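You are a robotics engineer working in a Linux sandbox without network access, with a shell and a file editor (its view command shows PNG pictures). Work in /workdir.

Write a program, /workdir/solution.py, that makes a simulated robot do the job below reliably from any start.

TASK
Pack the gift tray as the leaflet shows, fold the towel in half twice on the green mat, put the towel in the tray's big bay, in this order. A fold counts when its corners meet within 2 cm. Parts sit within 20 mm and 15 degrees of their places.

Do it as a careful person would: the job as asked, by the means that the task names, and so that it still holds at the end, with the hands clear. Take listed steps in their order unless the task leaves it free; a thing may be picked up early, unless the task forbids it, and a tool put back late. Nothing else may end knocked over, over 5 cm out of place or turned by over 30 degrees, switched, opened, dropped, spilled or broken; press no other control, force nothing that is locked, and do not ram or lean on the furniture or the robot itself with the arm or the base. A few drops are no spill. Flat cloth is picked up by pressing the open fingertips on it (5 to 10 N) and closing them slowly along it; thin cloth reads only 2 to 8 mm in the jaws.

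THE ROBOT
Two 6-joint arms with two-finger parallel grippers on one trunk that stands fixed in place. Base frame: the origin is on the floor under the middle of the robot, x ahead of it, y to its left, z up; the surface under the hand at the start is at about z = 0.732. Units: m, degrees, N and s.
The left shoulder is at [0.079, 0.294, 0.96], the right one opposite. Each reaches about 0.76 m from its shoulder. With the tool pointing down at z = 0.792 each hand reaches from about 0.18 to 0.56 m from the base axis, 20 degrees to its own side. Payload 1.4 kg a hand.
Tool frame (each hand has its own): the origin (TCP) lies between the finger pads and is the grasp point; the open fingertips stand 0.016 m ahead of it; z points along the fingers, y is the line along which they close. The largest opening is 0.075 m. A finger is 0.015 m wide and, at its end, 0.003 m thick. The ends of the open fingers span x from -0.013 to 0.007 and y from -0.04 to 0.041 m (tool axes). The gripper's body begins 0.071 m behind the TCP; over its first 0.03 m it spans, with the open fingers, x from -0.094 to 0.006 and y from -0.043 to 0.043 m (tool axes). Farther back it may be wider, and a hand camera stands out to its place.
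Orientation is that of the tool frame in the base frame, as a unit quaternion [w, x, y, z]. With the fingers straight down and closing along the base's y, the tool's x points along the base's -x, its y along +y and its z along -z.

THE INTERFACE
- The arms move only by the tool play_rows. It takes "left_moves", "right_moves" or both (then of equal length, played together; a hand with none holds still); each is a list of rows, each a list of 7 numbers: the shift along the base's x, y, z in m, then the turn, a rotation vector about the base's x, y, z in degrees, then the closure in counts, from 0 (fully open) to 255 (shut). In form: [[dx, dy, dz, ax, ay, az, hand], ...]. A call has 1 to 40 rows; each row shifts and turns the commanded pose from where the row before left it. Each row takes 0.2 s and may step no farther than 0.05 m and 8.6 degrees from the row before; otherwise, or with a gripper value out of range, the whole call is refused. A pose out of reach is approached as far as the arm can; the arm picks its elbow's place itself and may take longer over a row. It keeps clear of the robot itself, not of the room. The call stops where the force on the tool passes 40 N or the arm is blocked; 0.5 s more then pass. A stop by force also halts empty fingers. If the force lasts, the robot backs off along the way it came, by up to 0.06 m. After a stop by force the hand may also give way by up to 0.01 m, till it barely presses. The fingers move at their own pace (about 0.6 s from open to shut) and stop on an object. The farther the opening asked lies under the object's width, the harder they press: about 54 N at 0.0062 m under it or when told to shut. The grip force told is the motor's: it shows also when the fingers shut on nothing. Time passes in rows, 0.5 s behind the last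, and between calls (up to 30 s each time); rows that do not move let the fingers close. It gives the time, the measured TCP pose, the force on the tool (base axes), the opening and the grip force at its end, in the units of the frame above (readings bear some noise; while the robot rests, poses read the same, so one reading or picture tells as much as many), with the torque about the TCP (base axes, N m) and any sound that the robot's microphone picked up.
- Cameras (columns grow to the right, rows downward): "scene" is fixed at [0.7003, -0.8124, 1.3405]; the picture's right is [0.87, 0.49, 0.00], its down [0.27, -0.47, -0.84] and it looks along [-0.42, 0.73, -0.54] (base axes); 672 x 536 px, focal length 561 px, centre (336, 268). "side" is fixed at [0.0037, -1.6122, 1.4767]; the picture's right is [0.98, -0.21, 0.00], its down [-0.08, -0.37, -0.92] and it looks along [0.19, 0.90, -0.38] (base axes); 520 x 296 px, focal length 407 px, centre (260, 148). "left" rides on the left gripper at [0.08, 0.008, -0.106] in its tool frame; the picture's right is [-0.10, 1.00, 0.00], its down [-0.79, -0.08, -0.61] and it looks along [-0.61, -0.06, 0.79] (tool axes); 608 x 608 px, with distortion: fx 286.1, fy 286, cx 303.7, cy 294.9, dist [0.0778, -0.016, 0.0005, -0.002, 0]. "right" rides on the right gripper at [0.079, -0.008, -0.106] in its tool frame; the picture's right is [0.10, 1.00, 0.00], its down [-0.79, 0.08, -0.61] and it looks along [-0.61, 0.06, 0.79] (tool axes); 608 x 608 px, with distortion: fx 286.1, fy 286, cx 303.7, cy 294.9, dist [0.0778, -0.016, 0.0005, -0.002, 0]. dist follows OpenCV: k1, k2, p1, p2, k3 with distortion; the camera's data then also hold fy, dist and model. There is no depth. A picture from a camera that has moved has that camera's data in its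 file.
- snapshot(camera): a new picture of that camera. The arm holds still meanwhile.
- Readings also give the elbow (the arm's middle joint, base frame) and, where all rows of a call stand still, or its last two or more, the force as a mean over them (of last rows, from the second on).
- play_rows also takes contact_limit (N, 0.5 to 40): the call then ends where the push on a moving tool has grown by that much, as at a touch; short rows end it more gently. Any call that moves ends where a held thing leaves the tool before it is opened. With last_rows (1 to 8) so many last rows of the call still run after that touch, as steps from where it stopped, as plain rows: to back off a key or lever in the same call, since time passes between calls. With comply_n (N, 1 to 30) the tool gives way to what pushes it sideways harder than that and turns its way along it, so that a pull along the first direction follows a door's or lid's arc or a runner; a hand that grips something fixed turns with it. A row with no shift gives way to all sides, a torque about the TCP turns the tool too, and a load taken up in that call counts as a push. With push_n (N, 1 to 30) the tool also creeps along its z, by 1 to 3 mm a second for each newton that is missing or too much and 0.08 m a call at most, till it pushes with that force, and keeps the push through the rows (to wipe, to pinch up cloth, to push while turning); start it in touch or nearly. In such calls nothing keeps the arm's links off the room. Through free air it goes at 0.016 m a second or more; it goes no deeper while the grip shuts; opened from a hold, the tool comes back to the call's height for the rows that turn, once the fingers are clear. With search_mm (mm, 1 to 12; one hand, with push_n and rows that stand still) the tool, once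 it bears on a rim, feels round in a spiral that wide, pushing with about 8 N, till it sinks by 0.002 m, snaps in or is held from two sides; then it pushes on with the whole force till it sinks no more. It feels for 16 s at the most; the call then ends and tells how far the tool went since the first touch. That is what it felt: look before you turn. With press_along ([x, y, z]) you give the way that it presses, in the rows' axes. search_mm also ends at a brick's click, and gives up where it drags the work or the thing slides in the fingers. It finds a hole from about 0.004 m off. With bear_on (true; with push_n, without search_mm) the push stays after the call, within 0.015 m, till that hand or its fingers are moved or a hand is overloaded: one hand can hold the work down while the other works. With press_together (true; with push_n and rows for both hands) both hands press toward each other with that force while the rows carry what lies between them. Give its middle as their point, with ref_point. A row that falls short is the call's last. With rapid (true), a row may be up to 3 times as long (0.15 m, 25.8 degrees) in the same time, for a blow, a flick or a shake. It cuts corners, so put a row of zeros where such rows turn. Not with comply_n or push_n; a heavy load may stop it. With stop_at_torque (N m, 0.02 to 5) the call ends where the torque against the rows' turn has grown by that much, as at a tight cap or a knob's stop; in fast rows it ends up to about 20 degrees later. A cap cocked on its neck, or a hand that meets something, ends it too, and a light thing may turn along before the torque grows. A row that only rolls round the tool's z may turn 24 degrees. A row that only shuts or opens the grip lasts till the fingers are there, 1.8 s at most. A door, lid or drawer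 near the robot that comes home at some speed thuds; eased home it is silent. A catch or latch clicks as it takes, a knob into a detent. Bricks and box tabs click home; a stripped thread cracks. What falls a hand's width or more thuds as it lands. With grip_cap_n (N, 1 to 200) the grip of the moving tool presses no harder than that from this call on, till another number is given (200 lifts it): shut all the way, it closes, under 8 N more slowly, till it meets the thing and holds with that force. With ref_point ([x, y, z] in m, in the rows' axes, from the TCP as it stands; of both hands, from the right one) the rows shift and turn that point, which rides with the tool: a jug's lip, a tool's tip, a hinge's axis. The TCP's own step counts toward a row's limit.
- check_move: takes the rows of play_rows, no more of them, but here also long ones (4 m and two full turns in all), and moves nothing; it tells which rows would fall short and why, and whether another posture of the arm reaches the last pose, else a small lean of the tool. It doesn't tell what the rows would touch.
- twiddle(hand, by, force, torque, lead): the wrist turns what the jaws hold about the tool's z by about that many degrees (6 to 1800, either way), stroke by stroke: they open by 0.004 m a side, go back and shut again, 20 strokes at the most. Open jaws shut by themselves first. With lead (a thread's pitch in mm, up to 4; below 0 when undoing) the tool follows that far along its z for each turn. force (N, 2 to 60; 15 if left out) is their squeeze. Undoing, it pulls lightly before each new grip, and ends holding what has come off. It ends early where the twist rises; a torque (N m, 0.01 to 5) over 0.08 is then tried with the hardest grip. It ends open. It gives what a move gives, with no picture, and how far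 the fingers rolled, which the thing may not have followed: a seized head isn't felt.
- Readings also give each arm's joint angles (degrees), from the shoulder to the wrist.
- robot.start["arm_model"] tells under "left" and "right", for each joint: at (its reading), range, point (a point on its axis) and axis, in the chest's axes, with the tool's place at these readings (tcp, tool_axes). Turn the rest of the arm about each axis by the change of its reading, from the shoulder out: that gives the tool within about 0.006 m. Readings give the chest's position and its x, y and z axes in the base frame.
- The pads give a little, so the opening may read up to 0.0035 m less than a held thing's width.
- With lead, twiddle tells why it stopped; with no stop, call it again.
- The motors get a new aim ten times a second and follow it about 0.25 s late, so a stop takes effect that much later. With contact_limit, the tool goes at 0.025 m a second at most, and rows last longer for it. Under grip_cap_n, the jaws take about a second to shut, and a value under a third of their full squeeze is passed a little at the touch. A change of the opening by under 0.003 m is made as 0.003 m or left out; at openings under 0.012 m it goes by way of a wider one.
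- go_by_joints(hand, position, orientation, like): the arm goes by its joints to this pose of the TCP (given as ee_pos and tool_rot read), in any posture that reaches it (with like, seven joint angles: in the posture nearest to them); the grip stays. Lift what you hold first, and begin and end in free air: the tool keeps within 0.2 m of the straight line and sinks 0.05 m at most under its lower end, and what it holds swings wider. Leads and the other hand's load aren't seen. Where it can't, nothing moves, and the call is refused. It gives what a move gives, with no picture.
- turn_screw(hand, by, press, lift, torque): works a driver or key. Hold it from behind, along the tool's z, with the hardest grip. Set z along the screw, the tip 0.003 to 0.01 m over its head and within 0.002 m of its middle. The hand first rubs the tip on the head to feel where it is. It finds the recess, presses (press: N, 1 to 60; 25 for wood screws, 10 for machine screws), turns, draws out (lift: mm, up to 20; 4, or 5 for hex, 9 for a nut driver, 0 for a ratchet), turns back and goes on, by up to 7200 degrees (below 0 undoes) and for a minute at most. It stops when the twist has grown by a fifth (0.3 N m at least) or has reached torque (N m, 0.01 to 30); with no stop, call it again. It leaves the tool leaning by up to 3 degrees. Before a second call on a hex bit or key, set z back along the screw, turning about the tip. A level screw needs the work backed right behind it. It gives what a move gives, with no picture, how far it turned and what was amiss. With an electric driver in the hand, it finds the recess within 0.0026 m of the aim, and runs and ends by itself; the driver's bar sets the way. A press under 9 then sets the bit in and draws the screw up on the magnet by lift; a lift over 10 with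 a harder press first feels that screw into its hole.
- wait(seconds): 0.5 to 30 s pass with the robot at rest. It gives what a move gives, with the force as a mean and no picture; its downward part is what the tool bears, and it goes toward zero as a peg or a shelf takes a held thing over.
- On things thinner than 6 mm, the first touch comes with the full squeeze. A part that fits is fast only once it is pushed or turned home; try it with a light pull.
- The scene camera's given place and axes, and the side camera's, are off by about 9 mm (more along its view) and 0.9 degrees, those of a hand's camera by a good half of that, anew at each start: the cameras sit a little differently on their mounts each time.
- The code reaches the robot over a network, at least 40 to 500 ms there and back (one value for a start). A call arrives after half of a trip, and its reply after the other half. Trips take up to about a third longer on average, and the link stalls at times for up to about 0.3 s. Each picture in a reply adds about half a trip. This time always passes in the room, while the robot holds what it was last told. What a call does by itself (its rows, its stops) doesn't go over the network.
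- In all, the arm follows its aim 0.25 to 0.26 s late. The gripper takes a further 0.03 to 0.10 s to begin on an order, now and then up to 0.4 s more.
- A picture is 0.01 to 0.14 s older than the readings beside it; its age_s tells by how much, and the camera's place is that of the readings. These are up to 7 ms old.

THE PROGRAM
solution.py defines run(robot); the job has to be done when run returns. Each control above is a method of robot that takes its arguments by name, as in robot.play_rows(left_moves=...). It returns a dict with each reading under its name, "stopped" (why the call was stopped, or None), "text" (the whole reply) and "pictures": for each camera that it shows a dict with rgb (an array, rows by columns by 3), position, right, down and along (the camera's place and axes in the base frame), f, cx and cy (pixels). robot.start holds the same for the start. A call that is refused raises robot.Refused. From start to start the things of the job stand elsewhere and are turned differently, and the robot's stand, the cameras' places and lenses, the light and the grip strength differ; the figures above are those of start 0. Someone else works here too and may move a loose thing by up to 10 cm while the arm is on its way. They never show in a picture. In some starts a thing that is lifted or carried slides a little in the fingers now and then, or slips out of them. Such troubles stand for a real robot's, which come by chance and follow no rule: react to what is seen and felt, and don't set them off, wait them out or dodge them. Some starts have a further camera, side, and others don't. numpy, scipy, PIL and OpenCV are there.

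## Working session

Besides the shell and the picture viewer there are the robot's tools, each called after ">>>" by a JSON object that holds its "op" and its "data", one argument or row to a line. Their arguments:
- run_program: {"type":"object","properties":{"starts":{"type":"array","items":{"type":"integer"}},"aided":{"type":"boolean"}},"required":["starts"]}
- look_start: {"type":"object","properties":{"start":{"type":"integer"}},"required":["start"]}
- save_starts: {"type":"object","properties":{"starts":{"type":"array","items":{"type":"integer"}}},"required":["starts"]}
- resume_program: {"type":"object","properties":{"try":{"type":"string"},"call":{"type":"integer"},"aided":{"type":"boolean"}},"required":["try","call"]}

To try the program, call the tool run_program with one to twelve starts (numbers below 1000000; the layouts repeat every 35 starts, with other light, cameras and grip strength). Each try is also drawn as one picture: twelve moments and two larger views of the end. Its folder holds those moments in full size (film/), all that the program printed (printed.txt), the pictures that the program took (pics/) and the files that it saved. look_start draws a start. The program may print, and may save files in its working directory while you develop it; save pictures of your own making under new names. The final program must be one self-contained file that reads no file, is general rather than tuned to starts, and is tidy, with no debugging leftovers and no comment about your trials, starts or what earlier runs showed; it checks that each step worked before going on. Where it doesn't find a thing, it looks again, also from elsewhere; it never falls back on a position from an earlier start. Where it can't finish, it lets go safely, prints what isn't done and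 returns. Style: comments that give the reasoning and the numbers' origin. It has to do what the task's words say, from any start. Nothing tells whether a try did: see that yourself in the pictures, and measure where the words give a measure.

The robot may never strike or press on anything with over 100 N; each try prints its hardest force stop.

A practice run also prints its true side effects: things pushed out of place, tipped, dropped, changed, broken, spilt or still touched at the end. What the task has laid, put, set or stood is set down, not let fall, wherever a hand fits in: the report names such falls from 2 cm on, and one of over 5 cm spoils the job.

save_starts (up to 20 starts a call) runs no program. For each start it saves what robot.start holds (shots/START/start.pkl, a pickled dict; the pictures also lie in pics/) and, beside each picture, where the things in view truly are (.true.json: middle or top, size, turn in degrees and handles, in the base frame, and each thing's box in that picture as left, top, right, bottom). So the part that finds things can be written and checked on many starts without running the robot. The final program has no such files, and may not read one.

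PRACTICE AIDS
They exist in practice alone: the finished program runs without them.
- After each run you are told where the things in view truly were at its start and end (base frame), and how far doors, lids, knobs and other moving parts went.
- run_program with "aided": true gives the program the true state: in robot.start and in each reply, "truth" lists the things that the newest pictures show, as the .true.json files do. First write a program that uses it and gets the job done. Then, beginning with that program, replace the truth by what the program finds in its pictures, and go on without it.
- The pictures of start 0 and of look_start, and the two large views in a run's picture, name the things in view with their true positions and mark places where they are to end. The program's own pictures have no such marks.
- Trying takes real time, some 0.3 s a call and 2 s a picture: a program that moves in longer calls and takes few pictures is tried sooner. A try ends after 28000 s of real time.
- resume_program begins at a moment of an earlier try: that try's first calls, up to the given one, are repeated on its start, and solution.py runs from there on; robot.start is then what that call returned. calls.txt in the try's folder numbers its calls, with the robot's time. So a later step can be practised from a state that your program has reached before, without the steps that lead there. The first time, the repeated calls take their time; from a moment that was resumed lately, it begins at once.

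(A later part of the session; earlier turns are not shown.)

```bash
cd /workdir && cat runs/027_start7/out.txt | cut -c1-260 | tail -60; cat dev/e12.py; cat dev/aid.py; cat dev/spy.py
```

```text
#123 t241.2 (919+2.1) 5  r [0.4145, -0.2072, 0.8874] [ 2 33 88 66 76 61] F [2.4, -0.5, 0.1] w 0.075 0.1  
#124 snap right idx 36 (1.5)
#125 t243.7 (923+2.4) 6  r [0.344, -0.3348, 0.8879] [-19  23 103  65  79  40] F [3.3, -0.2, 0.3] w 0.075 0.1  
#126 snap right idx 37 (1.5)
#127 t245.8 (927+2.2) 5  r [0.4597, -0.342, 0.889] [-17  40  75  71  76  62] F [-0.3, -0.6, -0.1] w 0.075 0.0  
#128 snap right idx 38 (1.5)
MEASURED 4 [ -67. -182.] 1.9 [[-129.3, -279.5], [-134.6, -93.6], [1.6, -275.1], [-9.3, -85.4]]
TOWEL m4 [[-124, -208, 41], [-125, -211, 53], [-129, -192, 48], [-139, -142, 47]] c1-c0 [-1, -3] c2-c3 [10, -50] c2-c0 [-5, 16] c3-c0 [-15, 66]
pinch_pose right [-82.2, -252.9, 8.0] z [ 0.13  0.2  -0.97] y [-0.06  0.98  0.2 ] 0
hanging_pose  [-81.3, -277.9, 208.3] z [ 0.09  0.   -1.  ] y [-0.03  1.    0.  ] 
#129 t249.7 (931+3.8) 15  r [0.3615, -0.2687, 0.8064] [ -1  21 122  29  77  -3] F [1.3, -0.8, 0.0] w 0.075 0.0  
#130 snap right idx 39 (1.9)
#131 t251.0 (936+1.3) 2  r [0.3612, -0.2692, 0.8065] [ -1  21 122  28  77  -3] F [0.0, -0.3, 0.4] w 0.0658 0.1  
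#132 t252.8 (938+5.2) 6  r [0.3626, -0.2701, 0.7684] [ -1  27 125  19  77  -3] F [-0.2, 0.0, 1.7] w 0.0658 0.1  
#133 t254.0 (943+5.1) 3  r [0.3595, -0.2707, 0.7661] [ -1  27 126  19  77  -4] F [0.7, -0.5, 0.5] w 0.0658 0.0  
#134 t255.2 (948+5.3) 3  r [0.3599, -0.271, 0.7586] [ -1  28 126  17  77  -4] F [-2.1, 0.7, 1.8] w 0.0658 0.0  
#135 t256.9 (953+6.6) 5 {'push_n': 7, 'press_along': [0, 0, -1]} r [0.3598, -0.271, 0.7576] [ -1  28 126  17  77  -4] F [-1.6, 0.0, 9.4] w 0.0658 0.1  
#136 t261.6 (960+19.7) 18  r [0.3618, -0.2719, 0.7536] [ -1  29 125  16  78  -2] F [-0.1, 2.5, 6.3] w 0.0087 52.3  
#137 t262.6 (980+3.6) 2  r [0.3618, -0.2719, 0.7536] [ -1  29 125  16  78  -2] F [0.0, 3.7, 6.1] w 0.0087 52.2  
#138 t264.2 (983+6.0) 5  r [0.358, -0.2834, 0.7681] [ -1  26 125  20  82  -4] F [-0.5, 2.1, -1.5] w 0.0059 51.9  
#139 t265.4 (989+4.1) 3  r [0.3572, -0.2842, 0.7762] [ -1  25 125  22  82  -4] F [0.8, 1.4, -1.7] w 0.0053 52.2  
#140 t267.1 (993+5.0) 5  r [0.3592, -0.2823, 0.7615] [ -1  28 125  19  81  -4] F [-1.4, 1.3, 2.9] w 0.0067 51.9  
#141 t268.5 (998+5.1) 4  r [0.3593, -0.2796, 0.7541] [ -1  29 126  17  80  -4] F [0.2, -1.0, 2.8] w 0.0073 52.0  
#142 snap right idx 40 (1.9)
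TOWEL landed [[-123, -251, 30], [-122, -257, 35], [-126, -233, 44], [-144, -187, 37]] c1-c0 [1, -6] c2-c3 [18, -46] c2-c0 [-3, 18] c3-c0 [-21, 64]
  LANDED {'right': [-83.3, -262.2, 5.0]}
#143 t270.8 (1005+11.9) 4  r [0.3629, -0.2421, 0.7657] [ -1  28 126  16  67  -3] F [-0.5, 0.4, 3.4] w 0.0742 0.0  
#144 t272.9 (1017+8.7) 7  r [0.3619, -0.2451, 0.8281] [ -1  18 122  31  68  -3] F [-1.0, 0.3, -0.8] w 0.0745 0.1  
!PINCH FAILED 4 [0.0745] None corners [[-129.6, -279.7]]
#145 t277.1 (1026+4.2) 17  r [0.3573, -0.0881, 0.8881] [ 46  35  84  69 100 -54] F [-2.3, -2.3, -0.5] w 0.0745 0.0  
#146 snap right idx 41 (1.6)
#147 t279.1 (1032+2.0) 5  r [0.3793, -0.2009, 0.8825] [ 28  30  93  66 101 -52] F [2.6, 1.3, 0.3] w 0.0745 0.1  
#148 snap right idx 42 (1.7)
#149 t281.2 (1036+1.6) 4  r [0.4291, -0.2226, 0.8849] [ 22  37  81  70 101 -57] F [3.3, 2.6, 1.0] w 0.0745 0.1  
#150 snap right idx 43 (1.5)
MEASURED 4 [ -62. -157.] -10.1 [[-127.2, -228.3], [-123.3, -81.2], [-14.5, -262.7], [14.9, -81.0]]
TOWEL m4 [[-135, -221, 28], [-126, -186, 47], [-103, -82, 26], [-124, -84, 18]] c1-c0 [9, 35] c2-c3 [21, 2] c2-c0 [32, 139] c3-c0 [11, 137]
Traceback (most recent call last):
  File "solution.py", line 2443, in run
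    try: arms=experiment(tap,arms) or arms
              ~~~~~~~~~~^^^^^^^^^^
  File "solution.py", line 2551, in experiment
    sc=Scene(arms); sc.explore(); towel_part(tap,sc)
                                  ~~~~~~~~~~^^^^^^^^
  File "solution.py", line 2548, in towel_part
    globals()['PEEL']=variant((0.,.05,.09)); T.stow(); sc.look_at(carry(arms.calibration.tray,(0,.09,0)),.28,steep=True); L=tcorners(tap,arms,'stowed'); print('S',(L[1:]-L[0])[:,:2].round().astype(int).tolist(),flat_spread(L))
                                             ~~~~~~^^
  File "solution.py", line 2400, in stow
    if self.try_to_lift():
       ~~~~~~~~~~~~~~~~^^
  File "solution.py", line 2381, in try_to_lift
    arms, tools = self.arms, {"right": self.pinch_pose("right", RIGHT, NEAR, [0])[0]}
                                       ~~~~~~~~~~~~~~~^^^^^^^^^^^^^^^^^^^^^^^^^^^
  File "solution.py", line 2476, in g
    t=time.process_time(); r=f(self,*a,**k); after(self,a,r,time.process_time()-t); return r
                             ~^^^^^^^^^^^^^
  File "solution.py", line 2250, in pinch_pose
    raise Trouble(f"the {hand} hand cannot reach the towel's edge")
<run_path>.Trouble: the right hand cannot reach the towel's edge

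def mm(arms,p): return (carry(inverse(arms.calibration.mat),p)*1e3).round(1).tolist()
def tcorners(tap,arms,label='',snap=False):
    if snap and 'towel' in tap.T: tap.snapshot('scene')
    if 'towel' not in tap.T: return np.zeros((4,3))
    t=tap.T['towel']; G=gauge(arms,tap.T); c=carry(G,np.array(t.get('own_corners') or t['corners']))
    L=carry(inverse(arms.calibration.mat),c)*1e3; d=lambda i,j:(L[i]-L[j])[:2].round().astype(int).tolist()
    out('TOWEL',label,L.round().astype(int).tolist(),'c1-c0',d(1,0),'c2-c3',d(2,3),'c2-c0',d(2,0),'c3-c0',d(3,0))
    return L
def flat_spread(L): return round(max(np.linalg.norm((a-b)[:2]) for a in L for b in L))
def _meas(T,a,r,t):
    f=inverse(T.arms.calibration.mat)@T.frame; out('MEASURED',T.layers,(f[:2,3]*1e3).round(),round(yaw_of(f),1),[mm(T.arms,c)[:2] for c in T.corners.values()]); tcorners(T.arms.robot,T.arms,'m%d'%T.layers)
    T.arms.robot.log[-1].update(towel=(T.layers,T.frame,T.half))
spy(Towel,'measure',_meas)
def _pinch(T,a,r,t):
    out('PINCH' if r else '!PINCH FAILED',T.layers,[T.arms.opening[h] for h in a[2]],r and {h:round(p*1e3,1) for h,p in r.items()},'corners',[mm(T.arms,T.corner(a[0],al))[:2] for al in a[1].values()])
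spy(Towel,'pinch',_pinch)
spy(Towel,'left_behind',lambda T,a,r,t:r and out('!LEFT BEHIND'))
def _pose(T,a,r,t,n):
    R=(r[0] if isinstance(r,tuple) else r); out(n,a[0] if isinstance(a[0],str) else '',mm(T.arms,carry(R,(0,0,.016))),'z',R[:3,2].round(2),'y',R[:3,1].round(2),r[1] if isinstance(r,tuple) else '')
for _n in ('pinch_pose','landing_pose','hanging_pose'): spy(Towel,_n,lambda T,a,r,t,_n=_n:_pose(T,a,r,t,_n))
_look=Scene.look
def _tl(s,h):
    v=_look(s,h)
    if getattr(s,'tw',0) and s.arms.opening[h]<.015: tcorners(s.arms.robot,s.arms,'held'); out('  tip',mm(s.arms,carry(v.tool,(0,0,.016))))
    return v
Scene.look=_tl
_grip=Arms.grip
def _tg(s,hands,opening,rows=1,**o):
    rel=rows==4 and opening>.04 and 'towel' in s.robot.T and getattr(s,'tw',0)
    if rel:
        for h in hands: s.picture(h)
        tcorners(s.robot,s,'landed'); out('  LANDED',{h:mm(s,carry(s.tool(h),(0,0,.016))) for h in hands})
    return _grip(s,hands,opening,rows,**o)
Arms.grip=_tg
def variant(options):
    import os,random; v=random.Random(os.urandom(8)).choice(options); out('VARIANT',v); print('V',v,end=' '); return v
def towel_part(tap,sc):
    arms=sc.arms; sc.tw=arms.tw=1; T=Towel(sc); T.measure(); checkpoint(tap,T)
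    T.fold(FAR,{'right':RIGHT,'left':LEFT},range(0,50,5),.055,{'right':.012*RIGHT,'left':.003*RIGHT}); checkpoint(tap,T); L=tcorners(tap,arms); print('F1',(L[1]-L[0])[:2].round(),(L[2]-L[3])[:2].round(),end=' ')
    T.fold(LEFT,{'left':NEAR},[0],.08,{'left':.001*RIGHT}); checkpoint(tap,T); L=tcorners(tap,arms); print('F2',(L[1:]-L[0])[:,:2].round().astype(int).tolist(),flat_spread(L),end=' ')
    globals()['PEEL']=variant((0.,.05,.09)); T.stow(); sc.look_at(carry(arms.calibration.tray,(0,.09,0)),.28,steep=True); L=tcorners(tap,arms,'stowed'); print('S',(L[1:]-L[0])[:,:2].round().astype(int).tolist(),flat_spread(L))
    for h in HANDS: sc.go(h,PARKED[h])
def experiment(tap,arms):
    sc=Scene(arms); sc.explore(); towel_part(tap,sc)
# ---- development harness (never part of the final program)
import pickle, time, traceback
np.set_printoptions(linewidth=220,suppress=True,precision=4)
def out(*a):
    with open('out.txt','a') as f: print(*a,file=f)
class Tap:
    """logs calls and keeps pictures"""
    def __init__(s,robot):
        s.robot=robot; s.start=robot.start; s.Refused=robot.Refused; s.log=[]; s.last=robot.start; s.T={}; s.n=0; s.t0=time.time(); s.note(robot.start)
    def note(s,r):
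        T=r.get('truth') or []; T=T['things'] if isinstance(T,dict) else T
        for t in T: s.T[t['name']]=t
        return T
    def play_rows(s,**k):
        t=time.time(); r=s.robot.play_rows(**k); s.last=r; s.n+=1
        hs=[h for h in HANDS if h+'_moves' in k]
        out('#%d t%.1f (%.0f+%.1f)'%(s.n,r['t'],t-s.t0,time.time()-t),len(k[hs[0]+'_moves']),{a:b for a,b in k.items() if 'moves' not in a} or '',*[x for h in hs for x in (h[0],r[h+'_ee_pos'],np.delete(r[h+'_joint angles'],2).round().astype(int),'F',r[h+'_contact_force'],'w',r[h+'_gripper_width'],r[h+'_grasp_force'])],r['stopped'] or '', [l for l in r['text'].split('\n') if 'sound' in l.lower() or 'heard' in l.lower()] or '')
        return r
    def snapshot(s,camera):
        t=time.time(); r=s.robot.snapshot(camera=camera); s.n+=1; T=s.note(r)
        s.log.append(dict(n=s.n,cam=camera,pic=dict(r['pictures'][camera]),truth=T,read={k:v for k,v in s.last.items() if k not in('pictures','truth','text')}))
        out('#%d snap'%s.n,camera,'idx',len(s.log)-1,'(%.1f)'%(time.time()-t))
        return r
    def save(s,**extra):
        pickle.dump(dict(log=s.log,T=s.T,**extra),open('log.pkl','wb'))
_pic=Arms.picture
def _picture(self,hand):
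    v=_pic(self,hand); self.robot.log[-1].update(joints=v.joints,slack=v.slack,opening=v.opening,view=None); return v
Arms.picture=_picture
def gauge(arms,T):
    m=T['green mat']; return arms.calibration.mat@inverse(flat_pose(*m['top'][:2],MAT_Z,wrap(m['yaw']+90,180)))
NAMES=['blue left-foot slide','blue right-foot slide','soap bar','nail brush','bubble bath']
def run(robot):
    tap=Tap(robot); arms=Arms(tap)
    try: arms=experiment(tap,arms) or arms
    except Exception: out(traceback.format_exc()); print(traceback.format_exc().strip().split("\n")[-1])
    tap.save(state=arms.calibration.state,cov=arms.calibration.covariance,gains=arms.gains)
def checkpoint(tap,obj):
    class P(pickle.Pickler):
        def persistent_id(s,o):
            if o is tap: return 'tap'
            if isinstance(o,type) and o.__name__ in globals() and globals()[o.__name__] is o: return 'cls:'+o.__name__
    with open('ck_%d.pkl'%tap.n,'wb') as f: P(f).dump((obj,tap.T))
    out('CHECKPOINT',tap.n)
def restore(tap,run,n):
    class U(pickle.Unpickler):
        def persistent_load(s,p): return tap if p=='tap' else globals()[p[4:]]
    obj,T=U(open(f'/workdir/runs/{run}/ck_{n}.pkl','rb')).load(); tap.T={**T,**tap.T}; tap.n=n; return obj
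# ---- logs what the program believes against the truth (if aided)
def part_truth(tap,arms,part,like=None):
    n=NAMES[['left slide','right slide','soap','brush','bottle'].index(part.name)]; t=tap.T.get(n)
    if t is None or 'green mat' not in tap.T: return None,{}
    F=gauge(arms,tap.T)@flat_pose(*t['centre'][:2],t['foot_top_z'][0],t['yaw']+(90 if 'slide' in n else 0))
    if like is not None:
        F=min((F@flat_pose(0,0,0,u-part.turns[0]) for u in (part.turns if len(part.turns)<4 else range(360))),key=lambda f:gap(f,like)[1])
    return F,t
def show(F): return 'None' if F is None else '(%.0f,%.0f,%.0f|%.0f t%.0f)'%(*F[:3,3]*1e3,yaw_of(F),np.degrees(np.arccos(np.clip(F[2,2],-1,1))))
def perr(sc,part,P):
    if P is None: return 'LOST'
    F,t=part_truth(sc.arms.robot,sc.arms,part,P)
    if F is None: return show(P)
    e=(carry(P,part.middle)-carry(gauge(sc.arms,sc.arms.robot.T),t['centre']))*1e3
    return '%s err %s yaw %.0f truetilt %d'%(show(P),e.round().astype(int),yaw_of(inverse(F)@P),t['tilt'])
def spy(cls,name,after):
    f=getattr(cls,name)
    def g(self,*a,**k):
        t=time.process_time(); r=f(self,*a,**k); after(self,a,r,time.process_time()-t); return r
    setattr(cls,name,g)
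def _mark(sc,part,kind,prior):
    sc.arms.robot.log[-1].update(part=part.name,kind=kind,prior=prior,state=sc.arms.calibration.state.copy())
_last={}
spy(Scene,'match',lambda s,a,r,t:_last.__setitem__(a[0].name,r))
spy(Scene,'look',lambda s,a,r,t:s.arms.robot.log[-1].update(camera=r.camera,tool=r.tool,state=s.arms.calibration.state.copy(),poses={p.name:p.pose for p in s.parts}))
spy(Scene,'recheck',lambda s,a,r,t:(_mark(s,a[0],'rest',a[0].pose),out('RECHECK',a[0].name,r,perr(s,a[0],a[0].pose),'q%.2f s%.2f'%_last[a[0].name][2:],[(p.name,'q%.2f s%.2f'%_last[p.name][2:]) for p in s.parts if p.pose is None] or '')))
spy(Scene,'search',lambda s,a,r,t:out('SEARCHED',a[0].name,perr(s,a[0],a[0].pose),'%.0fs'%t))
spy(Scene,'examine',lambda s,a,r,t:out('EXAMINED',a[0].name,r,a[1].round(3)))
spy(Scene,"inspect",lambda s,a,r,t:out("INSPECTED",a[0].name,perr(s,a[0],a[0].pose),s.is_packed(a[0])))
spy(Scene,"follow_tray",lambda s,a,r,t:out("!TRAY",show(s.arms.calibration.tray)))
spy(Planner,"tug",lambda s,a,r,t:out("TUG",s.part.name,r and (r[0],r[2])))
spy(Scene,'explore',lambda s,a,r,t:[out('FOUND',p.name,perr(s,p,p.pose)) for p in s.parts]+[out('explore %.0fs'%t)])
def _slid(m,a,r,t):
    P=m.arms.tool(m.hand)@m.held; _mark(m.scene,m.part,'held',P); q=_last[m.part.name]
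    out('SLID' if r else 'INHAND',m.part.name,perr(m.scene,m.part,P),'q%.2f s%.2f'%q[2:],'w',m.arms.opening[m.hand])
spy(Move,'has_slid',_slid)
for _n in ('approach','close','carry','lower','deliver'): spy(Move,_n,lambda m,a,r,t,_n=_n:r or out('FAILED',_n,m.part.name))
spy(Part,'lose',lambda p,a,r,t:out('LOSE',p.name,p.hint.round(3)))
def _plan(P,a,pl,t):
    part=P.part
    if not pl: return out('PLAN NONE',part.name)
    g=part.grips[pl.grip]; T=part.pose@g
    out('PLAN',part.name,pl.hand,'c%.1f'%pl.cost,'tilt%d'%np.degrees(np.arcsin(-T[2,0])),'pin',((g[:3,3]+g[:3,:3]@PINCH)*1e3).round(),'hd%d'%np.degrees(np.arctan2(-g[0,1],g[1,1])),'w%d o%d'%(part.width(pl.grip)*1e3,pl.opening*1e3),'goal',show(pl.goal),'%.1fs'%t)
spy(Planner,'next_move',_plan)
def report(tap,sc):
    tap.snapshot('scene')
    for p in sc.parts:
        F,t=part_truth(tap,sc.arms,p)
        if F is not None: F=inverse(sc.arms.calibration.tray)@F; print(p.name,((F[:2,3]-p.place)*1e3).round(),round(yaw_of(F)),end='; ')
```

```bash
cd /workdir && cat runs/027_start7/out.txt | cut -c1-260 | tail -95 | head -38
```

```text
TOWEL m4 [[-125, -188, 3], [-120, -190, 8], [-114, -202, 14], [-121, -190, 23]] c1-c0 [5, -2] c2-c3 [7, -12] c2-c0 [11, -14] c3-c0 [4, -2]
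CHECKPOINT 102
TOWEL  [[-125, -188, 3], [-120, -190, 8], [-114, -202, 14], [-121, -190, 23]] c1-c0 [5, -2] c2-c3 [7, -12] c2-c0 [11, -14] c3-c0 [4, -2]
VARIANT 0.0
hanging_pose  [-84.4, -333.0, 208.3] z [-0.    0.09 -1.  ] y [-1. -0.  0.] 
hanging_pose  [-84.4, -333.0, 158.3] z [-0.    0.09 -1.  ] y [-1. -0.  0.] 
hanging_pose  [45.6, -352.9, 33.3] z [-0.    0.09 -1.  ] y [-1. -0.  0.] 
pinch_pose right [-66.9, -172.8, 8.0] z [ 0.13  0.2  -0.97] y [-0.06  0.98  0.2 ] 0
hanging_pose  [-66.1, -197.7, 208.3] z [ 0.09  0.   -1.  ] y [-0.03  1.    0.  ] 
#103 t208.4 (691+3.4) 12  r [0.3755, -0.1901, 0.8104] [ 12  24 117  28  79  10] F [1.7, -0.4, -1.4] w 0.075 0.1  
#104 snap right idx 32 (1.8)
#105 t209.7 (696+1.3) 2  r [0.3751, -0.1908, 0.811] [ 12  24 117  28  79  10] F [0.1, -0.1, -1.6] w 0.0661 0.1  
#106 t211.5 (697+3.7) 6  r [0.3775, -0.1881, 0.769] [ 13  30 120  18  79  10] F [0.4, -0.6, 2.4] w 0.0661 0.1  
#107 t212.9 (701+7.7) 3  r [0.3759, -0.1874, 0.7663] [ 13  30 120  18  79  10] F [0.0, -0.6, 1.4] w 0.0661 0.2  
#108 t214.1 (709+6.7) 3  r [0.3756, -0.1876, 0.7581] [ 13  32 120  17  79  10] F [-0.7, -0.7, 1.0] w 0.0661 0.9  
#109 t215.7 (715+20.1) 5 {'push_n': 7, 'press_along': [0, 0, -1]} r [0.3758, -0.1875, 0.7555] [ 13  32 120  17  79  10] F [-1.7, -0.2, 7.3] w 0.0661 0.1  
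#110 t221.3 (735+45.0) 18  r [0.3803, -0.1776, 0.7588] [ 13  32 119  16  76  11] F [0.1, 1.2, 8.9] w 0.009 49.6  
#111 t222.3 (781+20.3) 2  r [0.3802, -0.1776, 0.7588] [ 13  32 119  16  76  11] F [1.7, 0.3, 7.5] w 0.009 49.5  
#112 t223.7 (801+19.5) 4  r [0.3778, -0.1818, 0.7661] [ 13  31 119  18  78  11] F [2.4, 1.1, -1.5] w 0.0087 48.8  
#113 t225.1 (820+9.4) 4  r [0.3734, -0.1856, 0.7751] [ 13  29 119  21  78  10] F [1.0, 1.5, -1.5] w 0.0087 48.0  
PINCH 4 [0.0087] {'right': np.float64(49.0)} corners [[-114.1, -201.2]]
#114 t227.3 (830+11.0) 8  r [0.3761, -0.1996, 0.866] [ 13  19 108  44  84  11] F [-0.1, -0.5, -2.3] w 0.0087 48.1  
#115 snap right idx 33 (1.5)
TOWEL held [[-115, -219, 124], [-103, -222, 128], [-99, -219, 134], [-119, -189, 160]] c1-c0 [12, -3] c2-c3 [20, -30] c2-c0 [16, 0] c3-c0 [-4, 30]
  tip [-67.4, -186.2, 115.3]
!LEFT BEHIND
#116 t230.6 (842+19.4) 12  r [0.3826, -0.1889, 0.7721] [ 13  29 120  18  81  11] F [-0.6, -0.5, 8.1] w 0.0087 47.9  
#117 t232.0 (862+12.1) 4  r [0.3843, -0.1878, 0.7674] [ 12  30 119  17  79  10] F [-2.5, -2.6, 15.3] w 0.0087 47.3  
#118 snap right idx 34 (2.3)
TOWEL landed [[-102, -203, 42], [-92, -208, 39], [-88, -206, 42], [-107, -172, 65]] c1-c0 [10, -5] c2-c3 [19, -34] c2-c0 [14, -3] c3-c0 [-5, 31]
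  LANDED {'right': [-58.3, -171.6, 17.4]}
#119 t233.9 (876+16.7) 4  r [0.3852, -0.1895, 0.7748] [ 12  29 119  19  79  10] F [1.0, -1.0, 1.3] w 0.0185 0.6  
#120 t235.9 (893+13.6) 7  r [0.367, -0.1887, 0.8141] [ 13  21 120  26  79  11] F [0.0, -0.7, -0.7] w 0.075 0.0  
#121 t239.2 (907+10.2) 12  r [0.4108, -0.0971, 0.8896] [18 35 84 63 74 77] F [-0.2, -0.2, -0.9] w 0.075 0.0  
#122 snap right idx 35 (1.3)
#123 t241.2 (919+2.1) 5  r [0.4145, -0.2072, 0.8874] [ 2 33 88 66 76 61] F [2.4, -0.5, 0.1] w 0.075 0.1  
#124 snap right idx 36 (1.5)
#125 t243.7 (923+2.4) 6  r [0.344, -0.3348, 0.8879] [-19  23 103  65  79  40] F [3.3, -0.2, 0.3] w 0.075 0.1  
```

```bash
cd /workdir && cat src/e_arms.py src/h_scene.py
```

```text
# ---------------------------------------------------------------------------------------------
# Moving the arms
# ---------------------------------------------------------------------------------------------

ROW_SHIFT, ROW_TURN = 0.040, 7.0     # per row at full pace, safely under 0.05 m and 8.6 degrees
STRETCHED_ELBOW = 50.0
TRAVEL_MARGIN = 0.010                # the hand trails its path by about this much at full pace


def joint_line(*corners):
    """Joint angles along straight lines between the corners, at most 2 degrees apart."""
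    return np.vstack([np.linspace(a, b, 2 + int(np.abs(b - a).max() / 2))
                      for a, b in zip(corners, corners[1:])])


def pose_line(*corners):
    """Poses along straight lines between the corners, at most 8 mm and 3 degrees apart."""
    poses = [corners[0]]
    for a, b in zip(corners, corners[1:]):
        distance, angle = gap(a, b)
        count = 1 + int(max(distance / 0.008, angle / 3))
        poses += [blend(a, b, k / count) for k in range(1, count + 1)]
    return poses


class Arms:
    """Both arms, commanded in true coordinates.

    Every move is reckoned from where the readings put the arm, so errors of tracking never add up.
    """

    def __init__(self, robot):
        self.robot = robot
        self.calibration = Calibration()
        self.joints, self.opening, self.squeeze, self.force = {}, {}, {}, {}
        self.slack = {hand: np.zeros(6) for hand in HANDS}
        self.asked_opening = {hand: OPEN for hand in HANDS}
        self.gains = {hand: np.ones(3) for hand in HANDS}      # each camera's white balance
        self.read(robot.start)

    def read(self, reply):
        for hand in HANDS:
            joints = np.delete(reply[hand + "_joint angles"], 2)
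            moved = joints - self.joints.get(hand, joints)
            self.slack[hand] = np.where(abs(moved) > 0.25, -BACKLASH * np.sign(moved), self.slack[hand])
            self.joints[hand] = joints
            self.opening[hand] = reply[hand + "_gripper_width"]
            self.squeeze[hand] = reply[hand + "_grasp_force"]
            self.force[hand] = np.array(reply[hand + "_contact_force"])

    def tool(self, hand):
        return self.calibration.true_tool(hand, self.joints[hand], self.slack[hand])

    def reach(self, hand, tools, room=1.0):
        """The joint angles along a run of tool poses; None if the arm cannot follow it."""
        path = []
        for tool in tools:
            joints = self.calibration.joints_for(hand, tool)
            if joint_room(joints) < room or (path and np.abs(joints - path[-1]).max() > 60):
                return None
            path.append(joints)

    def above(self, hand, tool, height):
        """The pose that much higher, drawn in a little if the arm is at full stretch; else None."""
        inward = unit((ARM_BASE[hand] - tool[:3, 3]) * (1, 1, 0))
        poses = (shifted(tool, height * UP + pull * inward) for pull in np.arange(0, 0.005 + abs(height) / 3, 0.003))
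        return next((lifted for lifted in poses if self.reach(hand, [lifted]) is not None), None)

    def headroom(self, hand, joints, space, margin, opening, load=()):
        """How far the arm, and a load given in tool axes, stay above things within the margin."""
        tool = self.calibration.true_tool(hand, joints)
        links = carry(tool @ inverse(arm_chain(hand, joints)[0]), link_points(hand, joints))
        own = np.vstack([hand_points(round(opening, 3)), np.reshape(load, (-1, 3))])
        points = np.vstack([carry(tool, own), links])
        low, high = OTHER_ARM[hand]
        return -1.0 if ((points > low) & (points < high)).all(1).any() else space.headroom(points, margin)

    def is_free(self, hand, path, space, opening, load=()):
        """Whether a path keeps its distance, which may shrink within 6 degrees of its ends."""
        from_ends = np.minimum(np.abs(path - path[0]).max(1), np.abs(path - path[-1]).max(1))
        for k in np.argsort(np.arange(len(path)) % 5, kind="stable"):     # coarse first
            margin = TRAVEL_MARGIN if from_ends[k] > 6 else 0.0
            if from_ends[k] > 1 and self.headroom(hand, path[k], space, margin, opening, load) < margin:
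                return False
        return True

    def send(self, poses, openings, **options):
        """Play rows through the given poses (as the robot reads them); tells why it stopped."""
        rows = {}
        for hand, run in poses.items():
            closures = np.interp(openings[hand], (0, OPEN), (255, 0))
            rows[hand] = [[*map(float, b[:3, 3] - a[:3, 3]),
                           *map(float, rotation_vector(b[:3, :3] @ a[:3, :3].T)), round(closure)]
                          for a, b, closure in zip(run, run[1:], map(float, closures))]
            self.asked_opening[hand] = openings[hand][-1]
        for first in range(0, max(map(len, rows.values())), 40):
            reply = self.robot.play_rows(
                **{hand + "_moves": rows[hand][first:first + 40] for hand in rows}, **options)
            self.read(reply)
            if reply["stopped"]:
                return reply["stopped"]
        return None

    def follow(self, paths, pace=1.0, opening=None, **options):
        """Follow joint paths of equal length, starting and ending gently."""
        paths = {hand: np.vstack([self.joints[hand], path]) for hand, path in paths.items()}
        steps = []
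        for hand, path in paths.items():
            poses = [arm_chain(hand, joints)[0] for joints in path]
            gaps = np.array([gap(a, b) for a, b in zip(poses, poses[1:])])
            steps.append((gaps / (ROW_SHIFT, ROW_TURN)).max(1) / pace + 1e-9)
        progress = np.r_[0, np.max(steps, axis=0).cumsum()]
        # A row at the end lets the arm come to rest; stretched out, it swings for a second more.
        stretched = min(path[-1, 2] for path in paths.values()) < STRETCHED_ELBOW
        rows = np.r_[0, 0.5, np.ones(int(progress[-1])), 0.5, np.zeros(6 if stretched else 1)].cumsum()
        rows *= progress[-1] / rows[-1]
        poses, openings = {}, {}
        for hand, path in paths.items():
            joints = np.array([np.interp(rows, progress, column) for column in path.T]).T
            poses[hand] = [arm_chain(hand, row)[0] for row in joints]
            openings[hand] = [self.asked_opening[hand] if opening is None else opening] * (len(rows) - 1)
        return self.send(poses, openings, **options)

    def move(self, runs, pace=0.5, **options):
        """Take each tool in a straight line through its poses; tells why it stopped."""
        count = max(len(pose_line(self.tool(hand), run[0])) for hand, run in runs.items())
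        paths = {}
        for hand, run in runs.items():
            lead_in = [blend(self.tool(hand), run[0], k / count) for k in range(1, count)]
            paths[hand] = self.reach(hand, lead_in + list(run), room=-3.0)
            if paths[hand] is None:
                raise Trouble(f"the {hand} arm cannot reach where it should go")
        return self.follow(paths, pace, **options)

    def arrive(self, hand, goal, strokes=3):
        """Go slowly to a pose near things; tells whether nothing kept the tool from getting there.

        Friction leaves a stroke up to 5 mm short, so more strokes follow; none if it is 12 mm short.
        """
        for _ in range(strokes):
            distance, angle = gap(self.tool(hand), goal)
            if distance < 0.0018 and angle < 1.5:
                break
            if self.move({hand: [goal]}, pace=0.2) or gap(self.tool(hand), goal)[0] > 0.012:
                return False
        return self.tool(hand)[2, 3] - goal[2, 3] < 0.006

    def rise(self, hand, height, pace=0.3):
        """Lift or lower the hand, as far as it can be; tells why it stopped."""
        tools = [self.above(hand, self.tool(hand), step) for step in np.linspace(0, height, 7)[1:]]
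        tools = [tool for tool in tools if tool is not None]
        return self.move({hand: tools}, pace) if tools else None

    def grip(self, hands, opening, rows=1, **options):
        """Change the opening over a number of rows while the hands stand still."""
        return self.send({hand: [np.eye(4)] * (rows + 1) for hand in hands},
                         {hand: np.linspace(self.asked_opening[hand], opening, rows + 1)[1:]
                          for hand in hands}, **options)

    def route(self, hand, goal, space, opening):
        """A free joint path to the goal: straight if possible, else with the arm drawn up and aside."""
        start = self.joints[hand]

        def aside(joints, up, out=0, swing=0):
            joints = joints + up * np.array([0, -1, 0.3, 0.4, 0, 0]) + (swing, out, -out, 0, 0, 0)
            return np.clip(joints, JOINT_RANGE[:, 0] + 2, JOINT_RANGE[:, 1] - 2)

        steps = sorted(itertools.product((8, 16, 0, 28), (0, 12, 24, -12), (0, 8, 20, -10)), key=np.linalg.norm)
        detours = [[aside((start + goal) / 2, up)] for up in (0, 8, 16)]
        detours += [[aside(start, *step), aside(goal, *step)] for step in steps]
        detours += [[aside(start, *step), PARKED[hand], aside(goal, *step)] for step in steps]
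        paths = (joint_line(start, *detour, goal) for detour in detours)
        return next((path for path in paths if self.is_free(hand, path, space, opening)), None)

    def travel(self, hand, goal, space, opening=OPEN):
        """Take the empty hand through free air to these joint angles."""
        if np.abs(goal - self.joints[hand]).max() < 1 and abs(opening - self.opening[hand]) < 0.004:
            return
        for _ in range(2):
            path = self.route(hand, goal, space, max(opening, self.opening[hand]))
            if path is None:
                raise Trouble(f"the {hand} arm finds no free way")
            stopped = self.follow({hand: path}, opening=opening)
            if not stopped and gap(self.tool(hand), self.calibration.true_tool(hand, goal))[0] < 0.02:
                return
        raise Trouble(f"the {hand} arm was stopped on its way")

    def picture(self, hand):
        view = View(self.robot.snapshot(camera=hand)["pictures"][hand], hand, self.joints[hand],
                    self.slack[hand], self.opening[hand])
        return self.prepare(view)

    def prepare(self, view):
        view.classify(self.gains[view.hand])
        view.mask_hand(self.calibration.mount(view.hand))
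        self.calibration.locate(view)
        return view


def posture(hand, x, y, z, heading, tilt, bank):
    return solve_arm(hand, pose((x, y, z), tool_axes(heading, tilt, bank)))


# Out of the other arm's way and high above everything, in front of the own shoulder.
PARKED = {"left": posture("left", 0.29, 0.31, 0.97, 0, 5, 0),
          "right": posture("right", 0.28, -0.42, 0.97, -25, 5, 0)}


def parking_box(hand):
    """The corners of a box around the parked hand and its wrist, with 2 cm to spare."""
    points = np.vstack([carry(arm_chain(hand, PARKED[hand])[0], hand_points(OPEN)), link_points(hand, PARKED[hand])])
    return points.min(0) - 0.02, points.max(0) + 0.02


OTHER_ARM = {"left": parking_box("right"), "right": parking_box("left")}

# Where the arms look from before anything is known (x, y, z, heading, tilt, bank): high and near
# the robot. Together these views cover the table and turn every joint both ways.
SURVEY = {"left": [(0.42, 0.30, 1.02, 25, 25, 0), (0.44, 0.20, 1.00, -10, 25, 0),
                   (0.48, 0.29, 0.93, -35, 15, -10), (0.45, 0.06, 0.86, -65, 25, -20),
                   (0.23, 0.03, 0.87, -10, 15, -10), (0.34, 0.20, 1.00, -45, 40, 5),
                   (0.23, 0.23, 0.87, 5, -25, -20), (0.30, 0.26, 0.97, 30, 0, 0)],
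          "right": [(0.42, -0.15, 1.00, 10, 25, 0), (0.46, 0.00, 0.98, 95, 35, 0),
                    (0.32, -0.21, 0.92, 95, 10, -30), (0.34, -0.33, 0.87, 70, 30, 15),
                    (0.42, -0.54, 0.90, 35, 15, 0), (0.40, -0.42, 1.00, -15, 20, 0),
                    (0.30, -0.24, 0.88, -65, -5, 30)]}


# ---------------------------------------------------------------------------------------------
# Keeping track of the parts
# ---------------------------------------------------------------------------------------------

Match = collections.namedtuple("Match", "score pose quality seen")
# How far (m, degrees) a part may plausibly be from where it is expected, along and about x, y, z.
STANDING = (0.02, 0.02, 0, 0, 0, 20)
LEANING = (0.02, 0.02, 0.01, 15, 15, 20)
IN_JAWS = (0.008, 0.001, 0.008, 1.5, 8, 1.5)      # in tool axes: it slides and turns between the pads
GOOD_MATCH = 0.2         # mean evidence under a silhouette: about 0.3 to 1 on the part, under 0 beside it
SAFE_Z = 0.835           # with the TCP this high, the fingertips clear the tallest part
SIGHT_LINE = rot_y(-15)[:, 2]       # in tool axes: from the camera, well clear of the fingertips


class Scene:
    """Where things are, and how to look at them."""

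    def __init__(self, arms):
        self.arms = arms
        self.parts = make_parts()
        self.surroundings, self.stripes = [], []

    def fixtures(self):
        calibration = self.arms.calibration
        solids = [carry(calibration.tray, corners) for corners in TRAY_SOLIDS]
        solids.append(carry(calibration.mat, box_corners((*-MAT_HALF, -0.002), (*MAT_HALF, 0))))
        solids.append(carry(calibration.mat, box_corners((*-TOWEL_HALF, 0), (*TOWEL_HALF, TOWEL_Z - MAT_Z))))
        return solids

    def others(self, part):
        return [other for other in self.parts if other is not part and other.pose is not None]

    def space(self, without=None):
        parts = [corners for part in self.others(without) for corners in part.solids()]
        return Space(self.fixtures() + parts + self.surroundings + ROBOT_SOLIDS)

    def backdrop(self, without=None):
        """What the cameras see around a part, from back to front."""
        calibration = self.arms.calibration
        solids = [Solid(carry(calibration.mat, TABLE_CLOUD), "table")]
        solids += [Solid(carry(calibration.mat, MAT_CLOUD), "mat", "cloth")]
        solids += [Solid(points, "mat", "cloth", "stripe") for points in self.stripes]
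        solids += [Solid(carry(calibration.tray, cloud), "wood") for cloud in TRAY_CLOUDS]
        solids += [Solid(corners) for corners in self.surroundings[::2]]     # leaflet, neighbours: any colour
        for part in self.others(without):
            solids += [Solid(corners, colour) for corners, (colour, _) in zip(part.solids(), part.pieces)]
        return solids

    def in_tray(self, frame):
        return (np.abs(carry(inverse(self.arms.calibration.tray), frame[:3, 3])[:2]) < TRAY_HALF).all()

    def is_packed(self, part):
        """Within 13 mm and 10 degrees of its place: the task's 20 and 15, less the eyes' error."""
        place = self.arms.calibration.tray @ flat_pose(*part.place, 0, part.turns[0])
        return (part.pose is not None and part.is_near(place, 0.013, 10)
                and abs(part.pose[2, 3] - TRAY_FLOOR_Z) < 0.006)

    def rested(self, part, frame):
        """This pose, lowered or raised till the part stands on what is under its middle."""
        on_mat = np.abs(carry(inverse(self.arms.calibration.mat) @ frame, part.middle)[:2])
        ground = (TRAY_FLOOR_Z if self.in_tray(frame) else TOWEL_Z if (on_mat < TOWEL_HALF).all()
                  else MAT_Z if (on_mat < MAT_HALF).all() else TABLE_Z)
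        return shifted(frame, (ground - carry(frame, part.corners)[:, 2].min()) * UP)

    # ---- Taking pictures

    def go(self, hand, joints, opening=OPEN):
        """Take one hand to these joint angles, the other having got out of its way."""
        space = self.space()
        for other in HANDS:
            if other != hand:
                self.arms.travel(other, PARKED[other], space)
        self.arms.travel(hand, joints, space, opening)

    def look(self, hand):
        """A picture. It refines the calibration and shows whether the tray has been moved."""
        calibration, view = self.arms.calibration, self.arms.picture(hand)
        if tray_misfit(view, calibration.place(Calibration.TRAY)) > 0.15:
            self.follow_tray(view)
        calibration.refine([view], (3, 2, 1, 1))
        return view

    def follow_tray(self, view):
        """Find the tray anew, if this view leaves no doubt where it is; what is in it goes along."""
        calibration = self.arms.calibration
        before, packed = calibration.tray, [part for part in self.others(None) if self.in_tray(part.pose)]
        trial = copy.deepcopy(calibration)
        trial.reset(Calibration.TRAY, rough_tray([view]), np.diag([20, 20, 4]) ** 2)
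        trial.refine([view], COARSE_TO_FINE)
        if tray_misfit(view, trial.place(Calibration.TRAY)) < 0.05 and gap(before, trial.tray)[0] < 0.12:
            calibration.state, calibration.covariance = trial.state, trial.covariance
            for part in packed:
                part.pose = calibration.tray @ inverse(before) @ part.pose

    def look_at(self, target, distance=0.24, unlike=None, steep=False):
        """A picture of a point from well above it; if asked, from straight above or unlike a given view."""
        arms, space, options = self.arms, self.space(), []
        for hand, heading, tilt, extra in itertools.product(HANDS, range(0, 360, 20), (-15, 0, 15, 30), (0, 0.08)):
            axes = tool_axes(heading, tilt)
            ray = axes @ SIGHT_LINE
            tool = pose(target - (distance + extra) * ray - axes @ nominal_mount(hand)[:3, 3], axes)
            joints = arms.calibration.rough_joints(hand, tool)
            if joint_room(joints) > 4 and tool[2, 3] > SAFE_Z:
                cost = 20 / joint_room(joints) + (joints[5] / 70) ** 2 + ((tilt - 5) / 25) ** 2
                cost += np.abs(joints - arms.joints[hand]).max() / 100 + 40 * extra
                cost += 10 * steep * np.linalg.norm(ray[:2])
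                if unlike is not None:
                    cost -= 8 * min(np.linalg.norm(ray - unit(target - unlike.camera[:3, 3])), 0.8)
                options.append((cost, hand, joints, target - np.linspace(0.1, distance)[:, None] * ray))
        for _, hand, joints, sight in sorted(options, key=lambda option: option[0]):
            if (space.headroom(sight, 0.0) > 0 and arms.headroom(hand, joints, space, 0.015, OPEN) > 0.015
                    and arms.route(hand, joints, space, OPEN) is not None):
                self.go(hand, joints)
                return self.look(hand)
        return None

    # ---- Finding parts in them

    def match(self, part, frame, views, solids, spreads=STANDING, axes=np.eye(3)):
        """The pose near this one that fits the views best, and how well it does."""
        for _ in range(3):
            screens = [facing_screen(view, part, frame, solids) for view in views]
            before, (frame, score) = frame, polish(part, frame, screens, axes, spreads)
            if gap(before, frame)[0] < 0.008:
                break
        areas = np.array([screen.areas(part, frame) for screen in screens]) + 1e-9
        return Match(score, frame, score / areas[:, 0].sum(), (areas[:, 0] / areas[:, 1]).max())

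    def in_jaws(self, part, held, squeeze, view):
        """Match a held part, expected at `held` in the tool frame and squeezed to this share."""
        squeezed, solids = view.tool @ np.diag([1, squeeze, 1, 1]) @ held, self.backdrop(part)
        matches = [self.match(part, shifted(squeezed, -sunk * UP), [view], solids, IN_JAWS, view.tool[:3, :3])
                   for sunk in (0.0, 0.016)]
        # Having slid far down is the less likely, so it has to fit better by a tenth.
        match = matches[int(matches[1].score > 1.1 * abs(matches[0].score))]
        return match._replace(pose=inverse(view.tool) @ match.pose @ np.linalg.inv(squeezed) @ view.tool @ held)

    def match_anyhow(self, part, views, spot, solids, attitudes):
        """The best match near a spot, with the part turned in any way about the vertical."""
        matches = []
        for attitude, first in itertools.product(attitudes, (0, 180)):      # heel and toe look much alike
            turns = [rot_z(first + yaw) @ attitude for yaw in range(0, 180, 10)]
            frames = [self.rested(part, pose(spot - turn @ part.middle, turn)) for turn in turns]
            best = sweep(part, views, frames, solids)
            matches.append(self.match(part, self.rested(part, best), views, solids))
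        # Fallen over is the less likely, so it has to fit better by a twentieth.
        return max(matches, key=lambda match: match.score * (1.05 if match.pose[2, 2] > 0.9 else 1))

    def find(self, part, views, around, reach, attitudes=(np.eye(3),)):
        """The best match within reach of a point; None if there is no good one."""
        solids, matches = self.backdrop(part), []
        middle = np.r_[around[:2], TABLE_Z + part.middle[2]]
        for spot in likely_spots(part, views, middle, reach, solids)[:3]:
            near = [view for view in sorted(views, key=lambda view: -view.shows(spot))[:4] if view.shows(spot)]
            if near:
                matches.append(self.match_anyhow(part, near, spot, solids, attitudes))
        matches = [match for match in matches if match.quality > GOOD_MATCH and match.seen > 0.4]
        return max(matches, key=lambda match: match.quality, default=None)

    def examine(self, part, spot, view):
        """Add a view of a spot from another side; tells whether the part is there, however it lies."""
        views = [view, self.look_at(spot, unlike=view) or view]
        flat = self.find(part, views, spot, 0.04, [np.eye(3)] + part.topples)
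        if flat:
            part.pose = self.flat_or_leaning(part, flat, views)
        return bool(flat)

    def flat_or_leaning(self, part, flat, views):
        """Two views tell whether a part that matches lying flat does so, or leans on something."""
        leaning = self.match(part, flat.pose, views, self.backdrop(part), LEANING)
        raised = carry(leaning.pose, part.middle)[2] - carry(flat.pose, part.middle)[2]
        return leaning.pose if raised > 0.004 and leaning.score > 1.03 * flat.score else flat.pose

    def inspect(self, part, view):
        """Add a view from another side to see how a part has come to rest."""
        views = [view, self.look_at(carry(part.pose, part.middle), unlike=view) or view]
        part.pose = self.flat_or_leaning(part, self.match(part, part.pose, views, self.backdrop(part)), views)

    def search(self, part):
        """Look for a part in more and more places, beginning where it was last."""
        calibration = self.arms.calibration
        for hand in HANDS:      # nothing low may move while it is not known where the part is
            if self.arms.tool(hand)[2, 3] < SAFE_Z - 0.01:
                self.arms.rise(hand, SAFE_Z - self.arms.tool(hand)[2, 3])
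        spots = [carry(calibration.mat, (x, y, 0.015))
                 for y in (0.41, 0.27, 0.08, -0.12, -0.33, -0.52) for x in (-0.08, 0.08, 0.24 if y > 0.2 else 0)]
        if part.hint is not None:
            spots.sort(key=lambda spot: np.linalg.norm(spot - part.hint))
            spots.insert(0, np.r_[part.hint[:2], spots[0][2]])
        for spot in spots:
            view = self.look_at(spot, 0.28)
            match = view and self.find(part, [view], spot, 0.16, [np.eye(3)] + part.topples)
            spot = match and carry(match.pose, part.middle)
            if match and self.examine(part, spot, view if view.shows(spot) > 3.5 else self.look_at(spot) or view):
                if part.hint is not None and np.linalg.norm(carry(part.pose, part.middle) - part.hint) < 0.01:
                    part.false_alarms += 1
                return
        raise Trouble(f"the {part.name} was not found")

    def recheck(self, part, view):
        """Update a part from a close view. Tells whether it and its neighbours are still there."""
        match = self.match(part, part.pose, [view], self.backdrop(part))
        if match.quality < GOOD_MATCH or gap(part.pose, match.pose)[0] > 0.015:
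            part.lose()
            return False
        part.pose = match.pose
        for other in self.others(part):
            middle = carry(other.pose, other.middle)
            if other.false_alarms < 2 and view.shows(middle) > 3 and gap(other.pose, part.pose)[0] < 0.2:
                match = self.match(other, other.pose, [view], self.backdrop(other))
                if match.seen > 0.6 and (match.quality < GOOD_MATCH or gap(other.pose, match.pose)[0] > 0.015):
                    other.lose()
                    return False
        return True

    def tell_slides_apart(self, views):
        """Read LEFT and RIGHT on the heels, from nearer if need be, and name the slides by that."""
        slides, lead = self.parts[:2], 0.0
        for attempt in range(3):
            for slide, sign in zip(slides, (1, -1)):
                heel = carry(slide.pose, WORD_MIDDLE)
                if attempt:
                    views = [self.look_at(heel, 0.2, views[-1] if attempt > 1 else None) or views[-1]]
                # A word that is there correlates by 0.45 to 0.9, anything else by 0.33 at most.
                scores = [read_heel(view, slide.pose) for view in views if view.shows(heel)]
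                lead += sum(sign * (left - right) for left, right in scores if max(left, right) > 0.45)
            if abs(lead) > 0.4:
                break
        if abs(lead) < 0.2:
            raise Trouble("the left slide cannot be told from the right one")
        if lead < 0:
            slides[0].pose, slides[1].pose = slides[1].pose, slides[0].pose

    def explore(self):
        """Calibrate, and find everything. The parts are expected to the left of the mat."""
        views = survey(self.arms)
        calibration = self.arms.calibration
        self.surroundings = find_surroundings(views, calibration)
        self.stripes = find_stripes(views, calibration)
        for part in sorted(self.parts, key=lambda part: -part.radius):      # large ones hide small ones
            match = self.find(part, views, carry(calibration.mat, (0.08, 0.28, 0)), 0.28)
            if match and match.quality > 0.55:
                part.pose = match.pose
            else:
                part.hint = match and carry(match.pose, part.middle)
                self.search(part)
        self.tell_slides_apart(views)
```

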